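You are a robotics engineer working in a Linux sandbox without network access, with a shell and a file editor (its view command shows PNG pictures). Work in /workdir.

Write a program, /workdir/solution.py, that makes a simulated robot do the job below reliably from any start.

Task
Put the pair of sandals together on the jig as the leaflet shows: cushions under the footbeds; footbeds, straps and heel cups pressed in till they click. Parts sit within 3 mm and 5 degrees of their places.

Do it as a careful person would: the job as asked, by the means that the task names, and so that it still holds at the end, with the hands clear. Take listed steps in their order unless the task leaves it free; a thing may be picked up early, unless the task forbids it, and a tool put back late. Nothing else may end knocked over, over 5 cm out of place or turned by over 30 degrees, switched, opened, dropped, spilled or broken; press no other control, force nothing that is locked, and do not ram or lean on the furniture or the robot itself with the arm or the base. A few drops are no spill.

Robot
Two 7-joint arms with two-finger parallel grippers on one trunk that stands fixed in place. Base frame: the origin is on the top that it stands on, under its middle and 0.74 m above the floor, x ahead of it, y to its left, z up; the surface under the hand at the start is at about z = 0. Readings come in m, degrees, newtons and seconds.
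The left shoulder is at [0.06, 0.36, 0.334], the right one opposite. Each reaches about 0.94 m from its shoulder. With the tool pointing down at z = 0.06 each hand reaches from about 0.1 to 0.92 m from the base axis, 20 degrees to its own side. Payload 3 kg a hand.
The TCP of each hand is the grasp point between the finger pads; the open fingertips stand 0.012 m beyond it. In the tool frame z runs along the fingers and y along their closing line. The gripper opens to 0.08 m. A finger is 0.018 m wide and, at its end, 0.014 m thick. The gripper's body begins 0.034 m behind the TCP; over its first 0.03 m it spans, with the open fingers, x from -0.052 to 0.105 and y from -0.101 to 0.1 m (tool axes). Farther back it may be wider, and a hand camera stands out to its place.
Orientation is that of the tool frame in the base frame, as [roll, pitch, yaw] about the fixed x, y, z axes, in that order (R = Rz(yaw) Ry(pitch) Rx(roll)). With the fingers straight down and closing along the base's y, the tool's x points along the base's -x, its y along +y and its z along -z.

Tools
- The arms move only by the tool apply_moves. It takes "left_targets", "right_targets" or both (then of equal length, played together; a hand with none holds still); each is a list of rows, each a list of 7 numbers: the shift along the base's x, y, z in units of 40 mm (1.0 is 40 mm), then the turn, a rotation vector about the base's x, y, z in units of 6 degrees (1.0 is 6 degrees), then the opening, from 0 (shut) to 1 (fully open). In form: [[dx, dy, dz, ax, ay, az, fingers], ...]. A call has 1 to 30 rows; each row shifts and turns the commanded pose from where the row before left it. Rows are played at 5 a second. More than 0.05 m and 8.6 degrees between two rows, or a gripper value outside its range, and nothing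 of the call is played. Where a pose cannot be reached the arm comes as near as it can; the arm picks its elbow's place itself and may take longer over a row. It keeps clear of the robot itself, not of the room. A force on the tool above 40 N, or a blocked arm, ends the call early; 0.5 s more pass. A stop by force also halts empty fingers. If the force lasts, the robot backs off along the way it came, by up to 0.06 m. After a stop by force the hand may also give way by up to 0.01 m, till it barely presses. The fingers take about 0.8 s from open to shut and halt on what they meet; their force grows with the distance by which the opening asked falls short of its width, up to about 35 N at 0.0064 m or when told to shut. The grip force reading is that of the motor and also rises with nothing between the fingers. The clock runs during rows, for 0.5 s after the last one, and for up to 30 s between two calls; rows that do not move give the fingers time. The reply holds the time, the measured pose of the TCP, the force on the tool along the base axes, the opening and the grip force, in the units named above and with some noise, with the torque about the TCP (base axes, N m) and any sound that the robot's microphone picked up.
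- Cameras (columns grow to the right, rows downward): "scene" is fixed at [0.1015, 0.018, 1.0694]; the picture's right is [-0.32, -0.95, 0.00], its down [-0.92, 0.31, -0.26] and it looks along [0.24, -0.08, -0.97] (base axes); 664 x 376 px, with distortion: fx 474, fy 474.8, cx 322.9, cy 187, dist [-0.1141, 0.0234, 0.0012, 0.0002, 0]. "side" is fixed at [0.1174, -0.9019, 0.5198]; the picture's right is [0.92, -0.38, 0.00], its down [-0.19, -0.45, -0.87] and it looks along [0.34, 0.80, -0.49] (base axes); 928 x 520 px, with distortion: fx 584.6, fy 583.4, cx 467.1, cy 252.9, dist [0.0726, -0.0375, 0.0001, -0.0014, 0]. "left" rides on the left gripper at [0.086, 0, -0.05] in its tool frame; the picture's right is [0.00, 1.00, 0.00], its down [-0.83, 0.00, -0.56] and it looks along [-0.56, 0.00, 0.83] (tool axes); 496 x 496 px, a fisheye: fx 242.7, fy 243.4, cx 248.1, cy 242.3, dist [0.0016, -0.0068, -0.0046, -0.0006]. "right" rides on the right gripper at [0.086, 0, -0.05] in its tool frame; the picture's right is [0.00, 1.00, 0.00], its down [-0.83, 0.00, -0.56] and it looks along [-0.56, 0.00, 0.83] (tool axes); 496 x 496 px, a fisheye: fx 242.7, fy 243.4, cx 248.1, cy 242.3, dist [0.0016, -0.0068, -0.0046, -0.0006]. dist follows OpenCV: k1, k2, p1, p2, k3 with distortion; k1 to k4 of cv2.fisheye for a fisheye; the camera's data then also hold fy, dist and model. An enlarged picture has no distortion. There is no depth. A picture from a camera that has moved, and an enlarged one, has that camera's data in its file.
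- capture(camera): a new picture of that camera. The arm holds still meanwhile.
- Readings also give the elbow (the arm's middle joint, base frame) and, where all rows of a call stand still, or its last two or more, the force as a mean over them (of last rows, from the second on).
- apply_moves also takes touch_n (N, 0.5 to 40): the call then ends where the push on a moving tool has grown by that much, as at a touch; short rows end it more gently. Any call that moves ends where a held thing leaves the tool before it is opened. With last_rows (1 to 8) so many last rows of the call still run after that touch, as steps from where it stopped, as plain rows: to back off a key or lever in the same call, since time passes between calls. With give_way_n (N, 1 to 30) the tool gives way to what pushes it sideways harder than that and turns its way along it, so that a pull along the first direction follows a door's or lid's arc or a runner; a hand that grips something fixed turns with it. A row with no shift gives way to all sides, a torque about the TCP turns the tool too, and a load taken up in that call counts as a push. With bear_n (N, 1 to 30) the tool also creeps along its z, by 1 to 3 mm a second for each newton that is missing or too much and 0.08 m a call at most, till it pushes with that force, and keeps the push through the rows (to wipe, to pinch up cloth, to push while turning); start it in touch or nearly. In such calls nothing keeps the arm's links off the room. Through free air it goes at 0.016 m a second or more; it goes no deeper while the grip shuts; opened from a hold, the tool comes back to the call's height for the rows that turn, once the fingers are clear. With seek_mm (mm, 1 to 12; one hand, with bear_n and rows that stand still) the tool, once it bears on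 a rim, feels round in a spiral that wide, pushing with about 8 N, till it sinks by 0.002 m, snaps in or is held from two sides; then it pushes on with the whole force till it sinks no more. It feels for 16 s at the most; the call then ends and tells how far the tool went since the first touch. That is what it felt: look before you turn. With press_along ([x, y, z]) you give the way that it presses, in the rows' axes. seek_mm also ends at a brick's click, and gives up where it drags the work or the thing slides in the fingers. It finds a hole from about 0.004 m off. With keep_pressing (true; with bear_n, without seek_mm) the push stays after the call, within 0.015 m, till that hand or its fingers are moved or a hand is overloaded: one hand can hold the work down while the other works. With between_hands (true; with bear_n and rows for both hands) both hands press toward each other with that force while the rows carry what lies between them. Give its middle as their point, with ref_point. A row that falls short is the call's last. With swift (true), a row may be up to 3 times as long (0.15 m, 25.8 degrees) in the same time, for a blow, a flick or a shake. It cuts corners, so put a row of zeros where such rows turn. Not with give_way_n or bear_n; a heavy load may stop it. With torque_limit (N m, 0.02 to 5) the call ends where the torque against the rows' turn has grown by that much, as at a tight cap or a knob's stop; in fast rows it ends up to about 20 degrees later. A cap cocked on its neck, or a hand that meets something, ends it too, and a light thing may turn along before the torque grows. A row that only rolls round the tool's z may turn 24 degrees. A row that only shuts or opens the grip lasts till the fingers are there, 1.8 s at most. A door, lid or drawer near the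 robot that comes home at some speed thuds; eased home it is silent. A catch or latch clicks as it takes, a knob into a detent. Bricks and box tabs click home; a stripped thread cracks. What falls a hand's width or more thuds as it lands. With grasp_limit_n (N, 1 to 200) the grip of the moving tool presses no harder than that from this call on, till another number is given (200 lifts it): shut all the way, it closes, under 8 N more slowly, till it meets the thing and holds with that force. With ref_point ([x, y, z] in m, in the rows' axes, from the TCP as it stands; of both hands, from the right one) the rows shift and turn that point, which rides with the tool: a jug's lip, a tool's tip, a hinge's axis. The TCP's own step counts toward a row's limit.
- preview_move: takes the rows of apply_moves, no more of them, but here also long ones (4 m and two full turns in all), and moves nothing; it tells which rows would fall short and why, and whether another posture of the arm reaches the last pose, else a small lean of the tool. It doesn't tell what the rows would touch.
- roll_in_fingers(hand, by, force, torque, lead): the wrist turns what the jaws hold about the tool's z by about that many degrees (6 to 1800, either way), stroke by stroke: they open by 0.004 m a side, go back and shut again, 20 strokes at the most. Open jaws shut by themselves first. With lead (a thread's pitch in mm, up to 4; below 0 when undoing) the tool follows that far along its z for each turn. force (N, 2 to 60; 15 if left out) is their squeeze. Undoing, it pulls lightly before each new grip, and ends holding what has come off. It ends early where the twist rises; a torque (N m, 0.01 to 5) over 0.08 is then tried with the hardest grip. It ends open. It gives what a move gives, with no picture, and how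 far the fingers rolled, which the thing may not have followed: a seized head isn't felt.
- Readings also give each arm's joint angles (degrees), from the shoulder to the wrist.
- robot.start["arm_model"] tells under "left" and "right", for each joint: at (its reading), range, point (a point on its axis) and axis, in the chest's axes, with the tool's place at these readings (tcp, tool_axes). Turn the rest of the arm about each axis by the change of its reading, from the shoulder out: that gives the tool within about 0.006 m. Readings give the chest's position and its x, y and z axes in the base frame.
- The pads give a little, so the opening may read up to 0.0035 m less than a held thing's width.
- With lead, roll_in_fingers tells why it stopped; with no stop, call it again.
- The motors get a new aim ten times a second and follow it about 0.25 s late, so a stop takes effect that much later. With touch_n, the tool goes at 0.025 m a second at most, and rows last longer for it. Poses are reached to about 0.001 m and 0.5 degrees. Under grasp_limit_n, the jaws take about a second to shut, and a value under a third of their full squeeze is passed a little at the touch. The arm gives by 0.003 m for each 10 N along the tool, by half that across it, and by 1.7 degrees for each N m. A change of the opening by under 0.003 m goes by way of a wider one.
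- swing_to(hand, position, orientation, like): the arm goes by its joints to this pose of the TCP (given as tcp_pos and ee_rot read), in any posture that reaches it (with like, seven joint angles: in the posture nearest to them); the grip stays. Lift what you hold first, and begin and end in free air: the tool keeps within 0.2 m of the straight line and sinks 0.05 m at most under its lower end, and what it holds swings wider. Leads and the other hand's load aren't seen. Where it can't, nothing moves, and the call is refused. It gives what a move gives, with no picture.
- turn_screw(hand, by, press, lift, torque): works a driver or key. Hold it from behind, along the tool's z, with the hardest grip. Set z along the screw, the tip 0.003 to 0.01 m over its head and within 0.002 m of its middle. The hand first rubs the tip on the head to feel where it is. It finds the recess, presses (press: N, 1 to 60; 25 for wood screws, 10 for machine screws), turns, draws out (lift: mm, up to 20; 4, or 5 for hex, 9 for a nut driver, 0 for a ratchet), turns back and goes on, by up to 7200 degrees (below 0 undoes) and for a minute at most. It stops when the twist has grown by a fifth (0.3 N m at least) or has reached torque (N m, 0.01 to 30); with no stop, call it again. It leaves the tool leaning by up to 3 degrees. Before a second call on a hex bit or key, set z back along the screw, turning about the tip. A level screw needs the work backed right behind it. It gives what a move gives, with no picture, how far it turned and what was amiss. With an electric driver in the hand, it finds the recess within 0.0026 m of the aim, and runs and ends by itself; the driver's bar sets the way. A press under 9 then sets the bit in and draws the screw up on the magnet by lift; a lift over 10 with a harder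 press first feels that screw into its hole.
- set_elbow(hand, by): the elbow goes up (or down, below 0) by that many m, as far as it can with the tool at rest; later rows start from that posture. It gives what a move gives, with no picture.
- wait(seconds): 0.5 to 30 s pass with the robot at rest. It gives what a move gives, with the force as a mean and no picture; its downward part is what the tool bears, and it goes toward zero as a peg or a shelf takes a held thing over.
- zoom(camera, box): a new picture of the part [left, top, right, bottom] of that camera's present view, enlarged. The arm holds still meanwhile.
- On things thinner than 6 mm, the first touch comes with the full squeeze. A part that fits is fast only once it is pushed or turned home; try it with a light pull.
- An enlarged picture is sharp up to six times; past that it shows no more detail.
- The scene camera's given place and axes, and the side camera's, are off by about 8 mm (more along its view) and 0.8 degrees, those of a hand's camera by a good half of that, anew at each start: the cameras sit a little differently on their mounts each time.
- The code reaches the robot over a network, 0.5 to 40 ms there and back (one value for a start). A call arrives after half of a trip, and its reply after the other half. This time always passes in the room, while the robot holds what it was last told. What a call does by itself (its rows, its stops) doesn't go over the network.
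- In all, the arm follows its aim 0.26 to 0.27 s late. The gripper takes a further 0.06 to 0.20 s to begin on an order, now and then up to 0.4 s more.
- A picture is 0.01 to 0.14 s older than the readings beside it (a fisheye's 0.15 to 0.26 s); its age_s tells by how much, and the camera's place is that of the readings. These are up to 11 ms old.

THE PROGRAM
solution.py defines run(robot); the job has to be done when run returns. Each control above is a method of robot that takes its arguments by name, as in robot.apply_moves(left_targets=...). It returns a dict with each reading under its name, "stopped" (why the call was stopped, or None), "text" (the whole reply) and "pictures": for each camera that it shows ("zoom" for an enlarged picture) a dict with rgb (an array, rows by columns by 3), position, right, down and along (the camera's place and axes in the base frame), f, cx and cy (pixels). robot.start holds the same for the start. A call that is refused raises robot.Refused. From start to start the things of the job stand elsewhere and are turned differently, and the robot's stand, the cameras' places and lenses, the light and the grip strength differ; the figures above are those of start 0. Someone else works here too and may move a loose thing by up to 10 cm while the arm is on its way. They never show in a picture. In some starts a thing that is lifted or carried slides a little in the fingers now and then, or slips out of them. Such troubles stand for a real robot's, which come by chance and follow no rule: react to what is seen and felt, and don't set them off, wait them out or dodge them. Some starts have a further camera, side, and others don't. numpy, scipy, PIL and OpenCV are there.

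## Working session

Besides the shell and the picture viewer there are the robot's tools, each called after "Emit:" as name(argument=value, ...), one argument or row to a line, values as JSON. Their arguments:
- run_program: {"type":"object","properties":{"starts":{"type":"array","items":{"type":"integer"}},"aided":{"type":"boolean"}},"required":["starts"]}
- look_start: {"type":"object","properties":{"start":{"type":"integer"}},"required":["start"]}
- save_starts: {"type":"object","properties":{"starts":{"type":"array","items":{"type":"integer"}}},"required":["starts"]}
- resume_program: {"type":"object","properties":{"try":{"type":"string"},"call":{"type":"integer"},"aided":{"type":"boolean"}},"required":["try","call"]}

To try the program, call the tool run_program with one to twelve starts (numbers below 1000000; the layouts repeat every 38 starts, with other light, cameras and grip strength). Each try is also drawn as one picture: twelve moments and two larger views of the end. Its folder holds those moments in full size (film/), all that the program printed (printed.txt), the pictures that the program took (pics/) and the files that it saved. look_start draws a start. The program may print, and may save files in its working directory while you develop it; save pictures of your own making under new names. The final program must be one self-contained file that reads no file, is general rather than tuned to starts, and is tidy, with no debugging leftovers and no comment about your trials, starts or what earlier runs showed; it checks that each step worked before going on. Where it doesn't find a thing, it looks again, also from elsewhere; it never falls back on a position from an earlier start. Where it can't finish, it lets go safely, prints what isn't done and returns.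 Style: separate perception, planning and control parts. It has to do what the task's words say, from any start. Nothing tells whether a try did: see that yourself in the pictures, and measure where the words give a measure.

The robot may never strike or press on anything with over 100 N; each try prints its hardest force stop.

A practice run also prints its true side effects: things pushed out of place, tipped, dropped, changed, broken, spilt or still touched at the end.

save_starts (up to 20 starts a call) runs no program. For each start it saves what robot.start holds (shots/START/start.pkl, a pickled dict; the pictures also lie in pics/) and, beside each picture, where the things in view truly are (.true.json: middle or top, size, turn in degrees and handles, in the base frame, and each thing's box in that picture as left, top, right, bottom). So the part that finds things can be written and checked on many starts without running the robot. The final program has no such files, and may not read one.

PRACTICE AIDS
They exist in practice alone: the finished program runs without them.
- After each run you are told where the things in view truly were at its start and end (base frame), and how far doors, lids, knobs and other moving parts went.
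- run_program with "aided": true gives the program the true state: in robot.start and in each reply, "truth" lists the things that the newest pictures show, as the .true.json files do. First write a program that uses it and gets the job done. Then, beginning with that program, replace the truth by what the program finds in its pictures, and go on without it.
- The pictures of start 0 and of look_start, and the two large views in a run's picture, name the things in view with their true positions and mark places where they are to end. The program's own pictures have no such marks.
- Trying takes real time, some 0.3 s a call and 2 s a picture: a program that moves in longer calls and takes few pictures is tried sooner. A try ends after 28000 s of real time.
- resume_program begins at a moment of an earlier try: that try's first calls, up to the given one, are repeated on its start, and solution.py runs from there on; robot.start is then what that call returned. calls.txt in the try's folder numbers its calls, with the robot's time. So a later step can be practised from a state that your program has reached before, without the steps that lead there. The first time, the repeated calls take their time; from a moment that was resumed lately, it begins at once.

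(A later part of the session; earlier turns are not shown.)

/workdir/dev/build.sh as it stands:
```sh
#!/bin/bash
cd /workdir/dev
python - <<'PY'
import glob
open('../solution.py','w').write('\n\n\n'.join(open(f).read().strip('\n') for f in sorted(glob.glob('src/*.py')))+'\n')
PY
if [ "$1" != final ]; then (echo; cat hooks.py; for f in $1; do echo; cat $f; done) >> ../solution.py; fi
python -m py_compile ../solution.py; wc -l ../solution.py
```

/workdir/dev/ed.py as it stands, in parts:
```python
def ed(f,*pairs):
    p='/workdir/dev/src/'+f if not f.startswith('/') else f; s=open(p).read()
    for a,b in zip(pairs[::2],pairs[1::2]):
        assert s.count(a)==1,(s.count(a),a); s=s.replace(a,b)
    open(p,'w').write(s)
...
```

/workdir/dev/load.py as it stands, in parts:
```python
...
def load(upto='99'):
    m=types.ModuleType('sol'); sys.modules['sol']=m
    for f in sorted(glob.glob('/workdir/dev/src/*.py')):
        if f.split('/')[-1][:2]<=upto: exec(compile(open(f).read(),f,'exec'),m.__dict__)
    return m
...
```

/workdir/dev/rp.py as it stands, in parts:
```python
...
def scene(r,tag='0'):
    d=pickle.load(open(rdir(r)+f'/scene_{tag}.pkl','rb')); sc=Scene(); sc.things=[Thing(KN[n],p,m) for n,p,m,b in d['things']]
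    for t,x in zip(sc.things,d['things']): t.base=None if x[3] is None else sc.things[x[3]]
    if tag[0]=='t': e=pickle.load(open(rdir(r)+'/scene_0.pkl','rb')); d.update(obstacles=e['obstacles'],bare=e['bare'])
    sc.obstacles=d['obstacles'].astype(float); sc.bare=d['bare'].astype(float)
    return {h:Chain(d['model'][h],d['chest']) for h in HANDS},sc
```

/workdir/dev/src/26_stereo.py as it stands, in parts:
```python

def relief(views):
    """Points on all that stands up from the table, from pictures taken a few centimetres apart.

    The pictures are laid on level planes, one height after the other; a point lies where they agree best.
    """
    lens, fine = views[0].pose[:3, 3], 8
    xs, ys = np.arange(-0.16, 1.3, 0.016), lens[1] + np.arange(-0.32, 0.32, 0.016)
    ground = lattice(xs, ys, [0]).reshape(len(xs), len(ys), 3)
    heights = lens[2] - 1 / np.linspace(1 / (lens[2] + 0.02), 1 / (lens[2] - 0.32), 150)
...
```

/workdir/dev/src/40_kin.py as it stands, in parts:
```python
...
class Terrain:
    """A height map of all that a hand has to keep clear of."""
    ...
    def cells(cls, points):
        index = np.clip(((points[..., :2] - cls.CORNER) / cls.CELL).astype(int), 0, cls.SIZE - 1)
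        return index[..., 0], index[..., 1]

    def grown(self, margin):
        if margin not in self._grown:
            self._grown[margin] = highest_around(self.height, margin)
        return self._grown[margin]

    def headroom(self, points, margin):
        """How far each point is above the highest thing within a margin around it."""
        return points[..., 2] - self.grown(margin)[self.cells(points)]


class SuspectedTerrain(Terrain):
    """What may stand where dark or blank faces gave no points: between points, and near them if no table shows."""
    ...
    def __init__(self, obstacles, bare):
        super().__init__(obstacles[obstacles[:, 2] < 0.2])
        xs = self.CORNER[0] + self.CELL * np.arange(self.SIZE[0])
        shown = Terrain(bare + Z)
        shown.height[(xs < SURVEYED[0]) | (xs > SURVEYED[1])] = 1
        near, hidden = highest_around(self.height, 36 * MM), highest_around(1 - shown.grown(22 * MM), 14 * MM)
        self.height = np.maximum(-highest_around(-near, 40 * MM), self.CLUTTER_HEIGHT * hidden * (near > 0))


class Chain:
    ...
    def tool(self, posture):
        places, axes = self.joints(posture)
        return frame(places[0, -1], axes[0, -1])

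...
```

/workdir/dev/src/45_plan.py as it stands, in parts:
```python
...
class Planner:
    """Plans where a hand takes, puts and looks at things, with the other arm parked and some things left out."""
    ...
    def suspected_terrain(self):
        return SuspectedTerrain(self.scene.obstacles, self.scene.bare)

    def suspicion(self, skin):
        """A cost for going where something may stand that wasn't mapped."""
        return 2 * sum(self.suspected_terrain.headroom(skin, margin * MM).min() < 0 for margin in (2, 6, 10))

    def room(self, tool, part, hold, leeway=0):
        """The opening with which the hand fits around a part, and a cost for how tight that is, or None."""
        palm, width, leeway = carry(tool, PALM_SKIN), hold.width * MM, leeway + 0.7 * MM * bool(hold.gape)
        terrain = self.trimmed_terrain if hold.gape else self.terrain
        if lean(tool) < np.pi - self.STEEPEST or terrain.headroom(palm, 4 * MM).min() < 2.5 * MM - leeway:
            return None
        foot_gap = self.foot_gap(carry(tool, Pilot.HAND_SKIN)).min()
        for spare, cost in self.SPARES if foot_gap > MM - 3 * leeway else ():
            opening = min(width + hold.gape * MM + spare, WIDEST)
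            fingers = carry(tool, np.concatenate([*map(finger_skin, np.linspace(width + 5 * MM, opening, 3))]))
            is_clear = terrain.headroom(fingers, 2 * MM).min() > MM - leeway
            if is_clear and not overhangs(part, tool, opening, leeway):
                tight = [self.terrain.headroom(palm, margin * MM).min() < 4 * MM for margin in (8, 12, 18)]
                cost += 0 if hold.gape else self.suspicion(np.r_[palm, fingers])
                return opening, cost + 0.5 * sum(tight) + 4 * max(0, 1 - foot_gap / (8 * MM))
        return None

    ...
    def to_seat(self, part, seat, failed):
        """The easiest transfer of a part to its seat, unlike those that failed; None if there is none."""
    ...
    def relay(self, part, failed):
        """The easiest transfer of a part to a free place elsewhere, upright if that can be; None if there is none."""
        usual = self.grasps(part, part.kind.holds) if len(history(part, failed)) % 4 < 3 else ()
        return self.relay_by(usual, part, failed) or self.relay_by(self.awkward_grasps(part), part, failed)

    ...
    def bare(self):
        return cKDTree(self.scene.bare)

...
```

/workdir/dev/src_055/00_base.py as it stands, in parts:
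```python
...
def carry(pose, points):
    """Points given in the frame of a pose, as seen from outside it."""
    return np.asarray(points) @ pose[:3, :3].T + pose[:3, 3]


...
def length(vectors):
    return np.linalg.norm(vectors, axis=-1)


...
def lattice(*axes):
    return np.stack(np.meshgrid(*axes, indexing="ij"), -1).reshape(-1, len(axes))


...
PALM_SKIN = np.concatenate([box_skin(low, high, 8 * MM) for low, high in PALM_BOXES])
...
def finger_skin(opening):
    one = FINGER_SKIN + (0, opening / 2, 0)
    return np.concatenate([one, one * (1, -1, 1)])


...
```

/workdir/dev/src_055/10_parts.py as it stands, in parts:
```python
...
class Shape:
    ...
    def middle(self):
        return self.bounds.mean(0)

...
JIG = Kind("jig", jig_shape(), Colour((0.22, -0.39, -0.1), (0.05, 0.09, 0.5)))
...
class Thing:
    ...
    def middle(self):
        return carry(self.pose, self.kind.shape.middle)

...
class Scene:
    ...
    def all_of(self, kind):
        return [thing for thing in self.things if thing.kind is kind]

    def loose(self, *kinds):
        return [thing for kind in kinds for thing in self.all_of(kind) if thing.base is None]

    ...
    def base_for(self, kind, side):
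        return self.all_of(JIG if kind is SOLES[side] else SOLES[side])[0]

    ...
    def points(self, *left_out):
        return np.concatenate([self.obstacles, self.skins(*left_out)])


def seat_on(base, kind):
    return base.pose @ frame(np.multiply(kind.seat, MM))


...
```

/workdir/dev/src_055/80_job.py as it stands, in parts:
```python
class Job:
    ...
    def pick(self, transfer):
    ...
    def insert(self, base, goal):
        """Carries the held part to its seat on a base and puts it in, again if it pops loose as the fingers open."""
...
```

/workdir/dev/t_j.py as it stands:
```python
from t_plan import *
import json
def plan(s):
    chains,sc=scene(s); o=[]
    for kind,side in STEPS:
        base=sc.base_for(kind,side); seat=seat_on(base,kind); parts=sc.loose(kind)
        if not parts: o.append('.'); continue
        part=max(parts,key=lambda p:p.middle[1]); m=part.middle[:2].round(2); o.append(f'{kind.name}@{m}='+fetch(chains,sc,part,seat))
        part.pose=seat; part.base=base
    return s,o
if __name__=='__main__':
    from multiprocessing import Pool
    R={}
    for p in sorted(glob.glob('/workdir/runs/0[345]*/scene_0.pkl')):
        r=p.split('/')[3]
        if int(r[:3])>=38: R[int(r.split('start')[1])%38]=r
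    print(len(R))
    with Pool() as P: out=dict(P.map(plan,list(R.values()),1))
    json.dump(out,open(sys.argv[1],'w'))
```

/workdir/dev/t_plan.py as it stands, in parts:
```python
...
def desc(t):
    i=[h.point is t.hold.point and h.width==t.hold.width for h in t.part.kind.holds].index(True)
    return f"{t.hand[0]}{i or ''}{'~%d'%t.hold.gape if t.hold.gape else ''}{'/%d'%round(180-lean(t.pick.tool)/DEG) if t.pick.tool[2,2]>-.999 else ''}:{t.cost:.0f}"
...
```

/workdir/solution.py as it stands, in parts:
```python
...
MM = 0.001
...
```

```bash
cd /workdir/dev; python - <<'E'
from ed import *
ed('26_stereo.py','def relief(views):','''# The range of x in which the pictures from above tell whether the table is bare.
SURVEYED = (0.1, 0.66)


def relief(views):''')
E
./build.sh final; cat > t_k.py <<'E'
import sys,time; sys.path.insert(0,'/workdir/dev')
from rp import *
ims=[]
for r in ('057_start237','057_start232','055_start208','044_start72','042_start65','045_start70'):
    ch,sc=scene(r); t=time.time()
    T=SuspectedTerrain(sc.obstacles,sc.bare)
    j=sc.all_of(JIG)[0].middle
    g=lattice(np.arange(.78,-.02,-.002),j[1]+np.arange(.55,-.55,-.002),[0])
    H=np.maximum(T.height,Terrain(sc.points()).height)[T.cells(g)].reshape(400,-1)
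    im=cv2.applyColorMap(np.uint8(np.clip(H/0.12,0,1)*255),cv2.COLORMAP_JET); im[H==0]=50
    ims.append(im[:,:550])
cv2.imwrite('/tmp/h.png',cv2.resize(np.vstack([np.hstack(ims[:3]),np.hstack(ims[3:])]),None,fx=.8,fy=.8,interpolation=cv2.INTER_AREA))
E
python t_k.py; OMP_NUM_THREADS=1 timeout 560 python t_j.py /tmp/plan_new.json; cat > t_l.py <<'E'
import json,re
a,b=(json.load(open(f'/tmp/plan_{x}.json')) for x in('old','new'))
n=0
for k in a:
    for x,y in zip(a[k],b[k]):
        if x!=y:
            n+=1
            print(k,x,'  ->  ',y.split('=')[1])
print(n)
E
python t_l.py
```

```text
2401 ../solution.py
38
054_start0 ball cushion@[ 0.26 -0.46]=r/23:4   ->   l/28:7
054_start1 heel cushion@[ 0.35 -0.76]=r/23:4   ->   r/23:5
054_start1 heel cup@[ 0.52 -0.12]=[l/40:7>0.39,-0.08 L0/0 T40]l:4   ->   [l/46:7>0.39,-0.08 L0/0 T46]l:4
057_start232 heel cushion@[ 0.4  -0.05]=l:2   ->   l/14:4
057_start232 ball cushion@[ 0.11 -0.55]=r/32:5   ->   r/14:7
057_start232 left footbed@[0.14 0.13]=r:4   ->   r/14:5
057_start232 heel cup@[ 0.43 -0.35]=[r:3>0.27,0.08 L0/0 T0]l:4   ->   [r/14:5>0.27,0.08 L0/0 T14]l:4
044_start81 instep strap@[ 0.46 -0.31]=r/14:4   ->   r/14:9
057_start237 instep strap@[ 0.48 -0.1 ]=l:2   ->   l/14:4
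046_start86 heel cushion@[ 0.31 -0.52]=r/14:3   ->   r/23:5
046_start87 ball cushion@[ 0.32 -0.52]=r/14:3   ->   r/14:4
046_start87 ankle strap@[ 0.49 -0.14]=l:3   ->   l:5
049_start164 instep strap@[0.38 0.36]=r:2   ->   l/14:6
046_start89 heel cushion@[ 0.31 -0.46]=r/23:4   ->   r/14:5
038_start52 toe strap@[ 0.48 -0.57]=r/23:6   ->   r1/14:7
038_start52 heel cup@[ 0.28 -0.8 ]=r:9   ->   r:13
049_start188 left sole@[ 0.34 -0.21]=[l1:6>0.16,0.09 L0/0 T0][r1:5>0.28,-0.75 L0/0 T0]r1/50:11   ->   [r2:6>0.28,-0.75 L0/0 T0]r1/50:17
054_start7 heel cushion@[0.15 0.25]=r/28:5   ->   r/23:7
054_start7 heel cushion@[ 0.34 -0.5 ]=r/14:5   ->   r/23:5
054_start7 left footbed@[0.29 0.16]=r:1   ->   r/14:3
054_start7 toe strap@[0.48 0.02]=l/14:4   ->   l/14:6
054_start7 heel cup@[ 0.08 -0.51]=r1/46:15   ->   r1/46:21
049_start168 heel cushion@[ 0.31 -0.58]=r/23:4   ->   r/23:5
042_start58 heel cushion@[ 0.32 -0.02]=l:3   ->   l/23:4
042_start58 right footbed@[ 0.23 -0.75]=r/14:3   ->   r/14:9
042_start60 ball cushion@[0.46 0.11]=l:2   ->   r:2
042_start60 toe strap@[ 0.41 -0.46]=r3:8   ->   r3:12
042_start60 instep strap@[0.5  0.23]=l/28:6   ->   l3:7
042_start61 heel cushion@[ 0.43 -0.53]=r/14:4   ->   r/14:5
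042_start61 ball cushion@[ 0.31 -0.5 ]=r/14:3   ->   r/14:4
042_start61 left footbed@[0.33 0.18]=r:2   ->   r1:3
042_start65 heel cup@[0.35 0.38]=r:2   ->   r1:8
042_start66 right footbed@[ 0.18 -0.63]=r/23:5   ->   r/23:11
042_start71 ankle strap@[ 0.5  -0.45]=r/14:8   ->   r:8
042_start73 heel cushion@[ 0.25 -0.58]=r/23:4   ->   r/23:6
042_start73 toe strap@[ 0.51 -0.48]=r/23:6   ->   r/28:7
054_start2 ball cushion@[ 0.28 -0.57]=r/14:3   ->   r/23:5
054_start2 instep strap@[0.51 0.16]=l/14:4   ->   l/23:5
054_start8 ankle strap@[0.51 0.13]=r:3   ->   r:5
049_start167 heel cup@[ 0.46 -0.16]=r:4   ->   l1:8
043_start57 right footbed@[ 0.14 -0.72]=r/14:4   ->   r1:4
043_start57 instep strap@[ 0.47 -0.2 ]=r/23:6   ->   l/28:7
043_start63 left footbed@[0.29 0.07]=l:2   ->   l1:3
043_start63 instep strap@[ 0.12 -0.03]=l/23:7   ->   l/23:9
043_start67 heel cushion@[ 0.25 -0.43]=l/23:5   ->   l/23:11
043_start68 instep strap@[ 0.42 -0.23]=l:3   ->   l/14:5
043_start68 heel cup@[ 0.45 -0.42]=r:3   ->   r:5
049_start151 heel cushion@[ 0.6  -0.54]=r/32:7   ->   r/32:9
049_start151 heel cup@[ 0.53 -0.7 ]=r:10   ->   r:14
49
```

View /tmp/h.png

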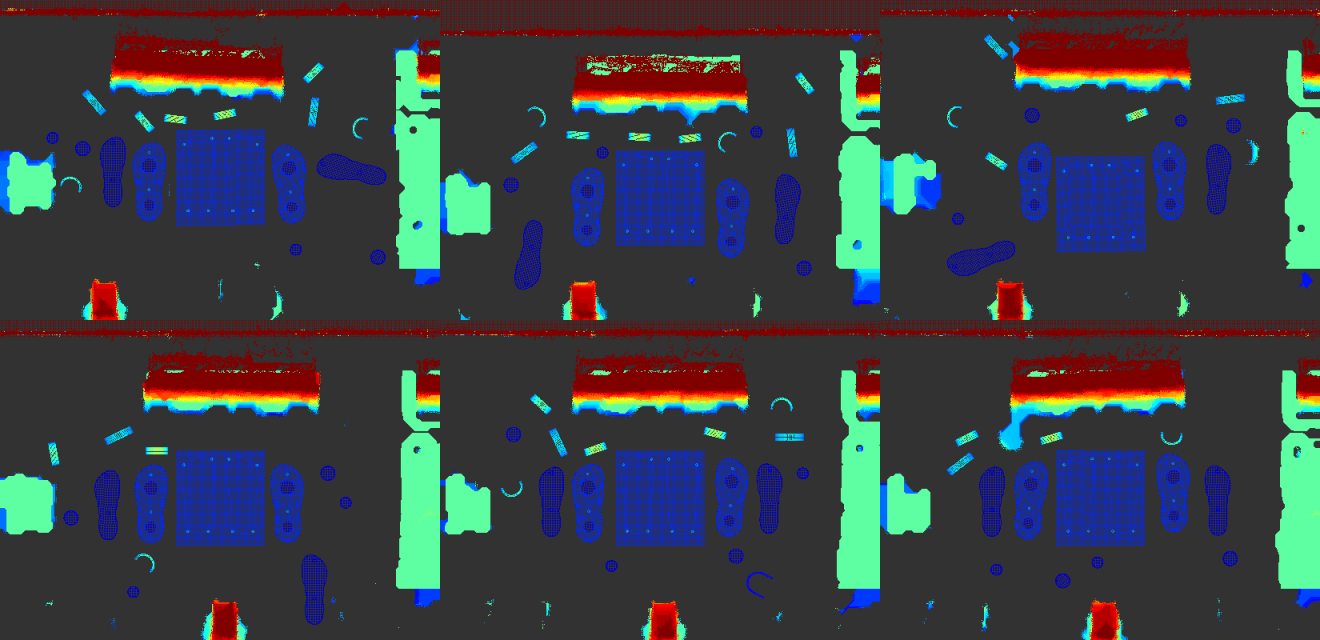

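```bash
cd /workdir/dev; python - <<'E'
from ed import *
ed('45_plan.py',
'''    def suspicion(self, skin):
        """A cost for going where something may stand that wasn't mapped."""
        return 2 * sum(self.suspected_terrain.headroom(skin, margin * MM).min() < 0 for margin in (2, 6, 10))

''','',
'''                cost += 0 if hold.gape else self.suspicion(np.r_[palm, fingers])
                return opening, cost + 0.5 * sum(tight)''','''                is_risky = not hold.gape and self.suspected_terrain.headroom(np.r_[palm, fingers], 2 * MM).min() < 0
                return opening, cost + 0.5 * sum(tight) + 5.5 * is_risky''')
ed('40_kin.py','shown.grown(22 * MM), 14 * MM)','shown.grown(22 * MM), 18 * MM)',
'self.CLUTTER_HEIGHT * hidden * (near > 0))','hidden * np.minimum(2.5 * near, self.CLUTTER_HEIGHT))')
E
./build.sh final; awk 'length>120' ../solution.py; python t_k.py; OMP_NUM_THREADS=1 timeout 560 python t_j.py /tmp/plan_new.json; python t_l.py
```

```text
2397 ../solution.py
38
054_start0 ball cushion@[ 0.26 -0.46]=r/23:4   ->   r/40:6
057_start232 heel cushion@[ 0.4  -0.05]=l:2   ->   l/14:4
057_start232 ball cushion@[ 0.11 -0.55]=r/32:5   ->   r/14:7
044_start81 instep strap@[ 0.46 -0.31]=r/14:4   ->   r2/14:8
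046_start86 heel cushion@[ 0.31 -0.52]=r/14:3   ->   r/14:4
049_start164 instep strap@[0.38 0.36]=r:2   ->   l/14:4
038_start52 toe strap@[ 0.48 -0.57]=r/23:6   ->   r1/14:7
049_start188 left sole@[ 0.34 -0.21]=[l1:6>0.16,0.09 L0/0 T0][r1:5>0.28,-0.75 L0/0 T0]r1/50:11   ->   [r2:6>0.28,-0.75 L0/0 T0]r1/50:17
054_start7 heel cushion@[0.15 0.25]=r/28:5   ->   r/23:7
054_start7 heel cup@[ 0.08 -0.51]=r1/46:15   ->   r1/46:20
049_start168 heel cushion@[ 0.31 -0.58]=r/23:4   ->   r/23:5
042_start58 heel cushion@[ 0.32 -0.02]=l:3   ->   l/23:4
042_start58 right footbed@[ 0.23 -0.75]=r/14:3   ->   r/23:6
042_start60 ball cushion@[0.46 0.11]=l:2   ->   r:2
042_start61 heel cushion@[ 0.43 -0.53]=r/14:4   ->   r/14:5
042_start61 left footbed@[0.33 0.18]=r:2   ->   r1:3
042_start65 heel cup@[0.35 0.38]=r:2   ->   r:8
042_start66 right footbed@[ 0.18 -0.63]=r/23:5   ->   r/23:11
042_start73 heel cushion@[ 0.25 -0.58]=r/23:4   ->   r/23:6
049_start167 heel cup@[ 0.46 -0.16]=r:4   ->   l1:8
043_start57 right footbed@[ 0.14 -0.72]=r/14:4   ->   r/23:4
043_start63 left footbed@[0.29 0.07]=l:2   ->   l1:3
043_start67 heel cushion@[ 0.25 -0.43]=l/23:5   ->   l/23:10
049_start151 heel cup@[ 0.53 -0.7 ]=r:10   ->   r:15
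24
```

View /tmp/h.png

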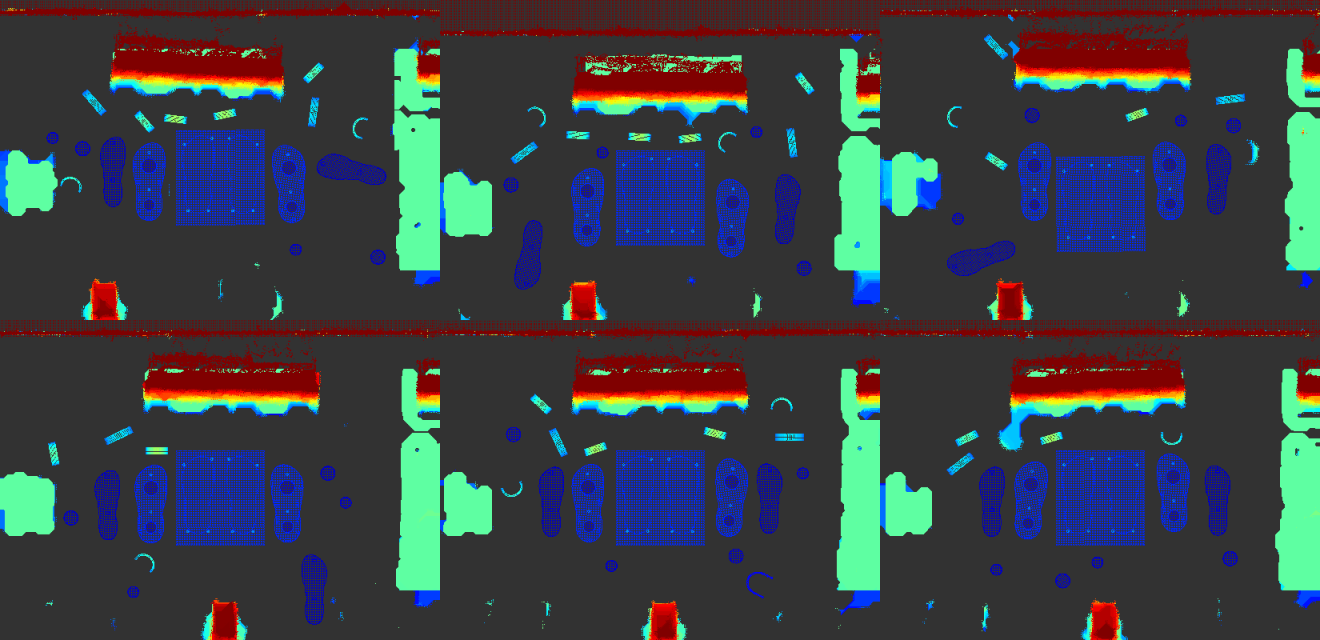

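```bash
cd /workdir/dev; sed -i 's/5.5 \* is_risky/6.5 * is_risky/' src/45_plan.py; ./build.sh final; python - <<'E'
import sys; sys.path.insert(0,'/workdir/dev')
from t_plan import *
for r,tag,kn,xy in (('057_start232','t490','ball cushion',(.32,.18)),('055_start208','t252','ball cushion',(.49,-.05)),('055_start132','t257','ball cushion',(.49,-.05)),('044_start72','t444','ball cushion',(.28,.38)),('042_start65','t631','heel cup',(.35,.38)),('049_start188','0','left sole',(.34,-.21))):
    try: ch,sc=scene(r,tag)
    except FileNotFoundError: ch,sc=scene(r,'t%d'%(int(tag[1:])-1))
    k=KN[kn]; part=min(sc.loose(k),key=lambda p:length(p.middle[:2]-xy))
    side=1 if len(sc.loose(k))==2 or 'sole' in kn else -1
    seat=seat_on(sc.base_for(k,side),k); S=SuspectedTerrain(sc.obstacles,sc.bare)
    for old in (1,0):
        P=Planner(ch,sc,part)
        if old: P.suspected_terrain=Terrain(np.zeros((1,3)))
        t=P.to_seat(part,seat,()) or P.relay(part,())
        sk=carry(t.pick.tool,np.r_[PALM_SKIN,finger_skin(t.pick.opening)]); h=S.headroom(sk,2*MM)
        print(r,'old' if old else 'new',desc(t),t.pick.tool[:2,1].round(2),'headroom',(h.min()/MM).round(1),sk[h.argmin()].round(3),[(S.headroom(sk,m*MM).min()/MM).round() for m in (6,10)])
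E
```

```text
2397 ../solution.py
057_start232 old r/14:3 [-1.  0.] headroom -8.9 [0.329 0.244 0.047] [np.float64(-9.0), np.float64(-9.0)]
057_start232 new l/14:3 [0.87 0.5 ] headroom 2.9 [0.342 0.19  0.003] [np.float64(3.0), np.float64(3.0)]
055_start208 old l:1 [-0.26  0.97] headroom 3.4 [ 0.494 -0.028  0.003] [np.float64(3.0), np.float64(3.0)]
055_start208 new l:1 [-0.26  0.97] headroom 3.4 [ 0.494 -0.028  0.003] [np.float64(3.0), np.float64(3.0)]
055_start132 old l:1 [-0.26  0.97] headroom -6.1 [ 0.538 -0.147  0.05 ] [np.float64(-6.0), np.float64(-6.0)]
055_start132 new l:1 [0.26 0.97] headroom 3.4 [ 0.507 -0.033  0.003] [np.float64(3.0), np.float64(3.0)]
044_start72 old r:3 [-0.5  -0.87] headroom -35.1 [0.299 0.429 0.021] [np.float64(-35.0), np.float64(-53.0)]
044_start72 new r:3 [-1.  0.] headroom 3.4 [0.26  0.393 0.003] [np.float64(3.0), np.float64(3.0)]
042_start65 old r:3 [-0.33  0.94] headroom -31.6 [0.354 0.428 0.024] [np.float64(-32.0), np.float64(-32.0)]
042_start65 new r1:8 [-0.94 -0.33] headroom 32.4 [0.33  0.379 0.032] [np.float64(32.0), np.float64(32.0)]
049_start188 old r3:6 [-0.04  1.  ] headroom 12.6 [ 0.388 -0.218  0.013] [np.float64(13.0), np.float64(13.0)]
049_start188 new r3:6 [-0.04  1.  ] headroom 12.6 [ 0.388 -0.218  0.013] [np.float64(13.0), np.float64(13.0)]
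```

```bash
cd /workdir/dev; cp -r src src_058; ./build.sh final; cp ../solution.py final_058.py; awk 'length>120' ../solution.py; diff final_056.py final_058.py
```

```text
2397 ../solution.py
912a913,916
> # The range of x in which the pictures from above tell whether the table is bare.
> SURVEYED = (0.1, 0.66)
> 
> 
971c975
<     ground = lattice(np.arange(0.1, 0.66, 0.005), view.pose[1, 3] + np.arange(-0.2, 0.2, 0.005), [0])
---
>     ground = lattice(np.arange(*SURVEYED, 0.005), view.pose[1, 3] + np.arange(-0.2, 0.2, 0.005), [0])
980a985,992
> def highest_around(height, margin):
>     """For each cell of a height map, the greatest height within a margin around it."""
>     cells = round(margin / Terrain.CELL)
>     square = round(0.45 * cells)
>     height = cv2.dilate(height, np.ones((2 * square + 1,) * 2, np.uint8))
>     return cv2.dilate(height, cv2.getStructuringElement(cv2.MORPH_CROSS, (3, 3)), iterations=cells - square)
> 
> 
999,1003c1011
<             cells = round(margin / self.CELL)
<             square = round(0.45 * cells)
<             height = cv2.dilate(self.height, np.ones((2 * square + 1,) * 2, np.uint8))
<             cross = cv2.getStructuringElement(cv2.MORPH_CROSS, (3, 3))
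<             self._grown[margin] = cv2.dilate(height, cross, iterations=cells - square)
---
>             self._grown[margin] = highest_around(self.height, margin)
1010a1019,1031
> class SuspectedTerrain(Terrain):
>     """What may stand where dark or blank faces gave no points: between points, and near them if no table shows."""
>     CLUTTER_HEIGHT = 56 * MM
> 
>     def __init__(self, obstacles, bare):
>         super().__init__(obstacles[obstacles[:, 2] < 0.2])
>         xs = self.CORNER[0] + self.CELL * np.arange(self.SIZE[0])
>         shown = Terrain(bare + Z)
>         shown.height[(xs < SURVEYED[0]) | (xs > SURVEYED[1])] = 1
>         near, hidden = highest_around(self.height, 36 * MM), highest_around(1 - shown.grown(22 * MM), 18 * MM)
>         self.height = np.maximum(-highest_around(-near, 40 * MM), hidden * np.minimum(2.5 * near, self.CLUTTER_HEIGHT))
> 
> 
1345a1367,1370
>     @cached_property
>     def suspected_terrain(self):
>         return SuspectedTerrain(self.scene.obstacles, self.scene.bare)
> 
1359c1384,1385
<                 return opening, cost + 0.5 * sum(tight) + 4 * max(0, 1 - foot_gap / (8 * MM))
---
>                 is_risky = not hold.gape and self.suspected_terrain.headroom(np.r_[palm, fingers], 2 * MM).min() < 0
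>                 return opening, cost + 0.5 * sum(tight) + 6.5 * is_risky + 4 * max(0, 1 - foot_gap / (8 * MM))
```

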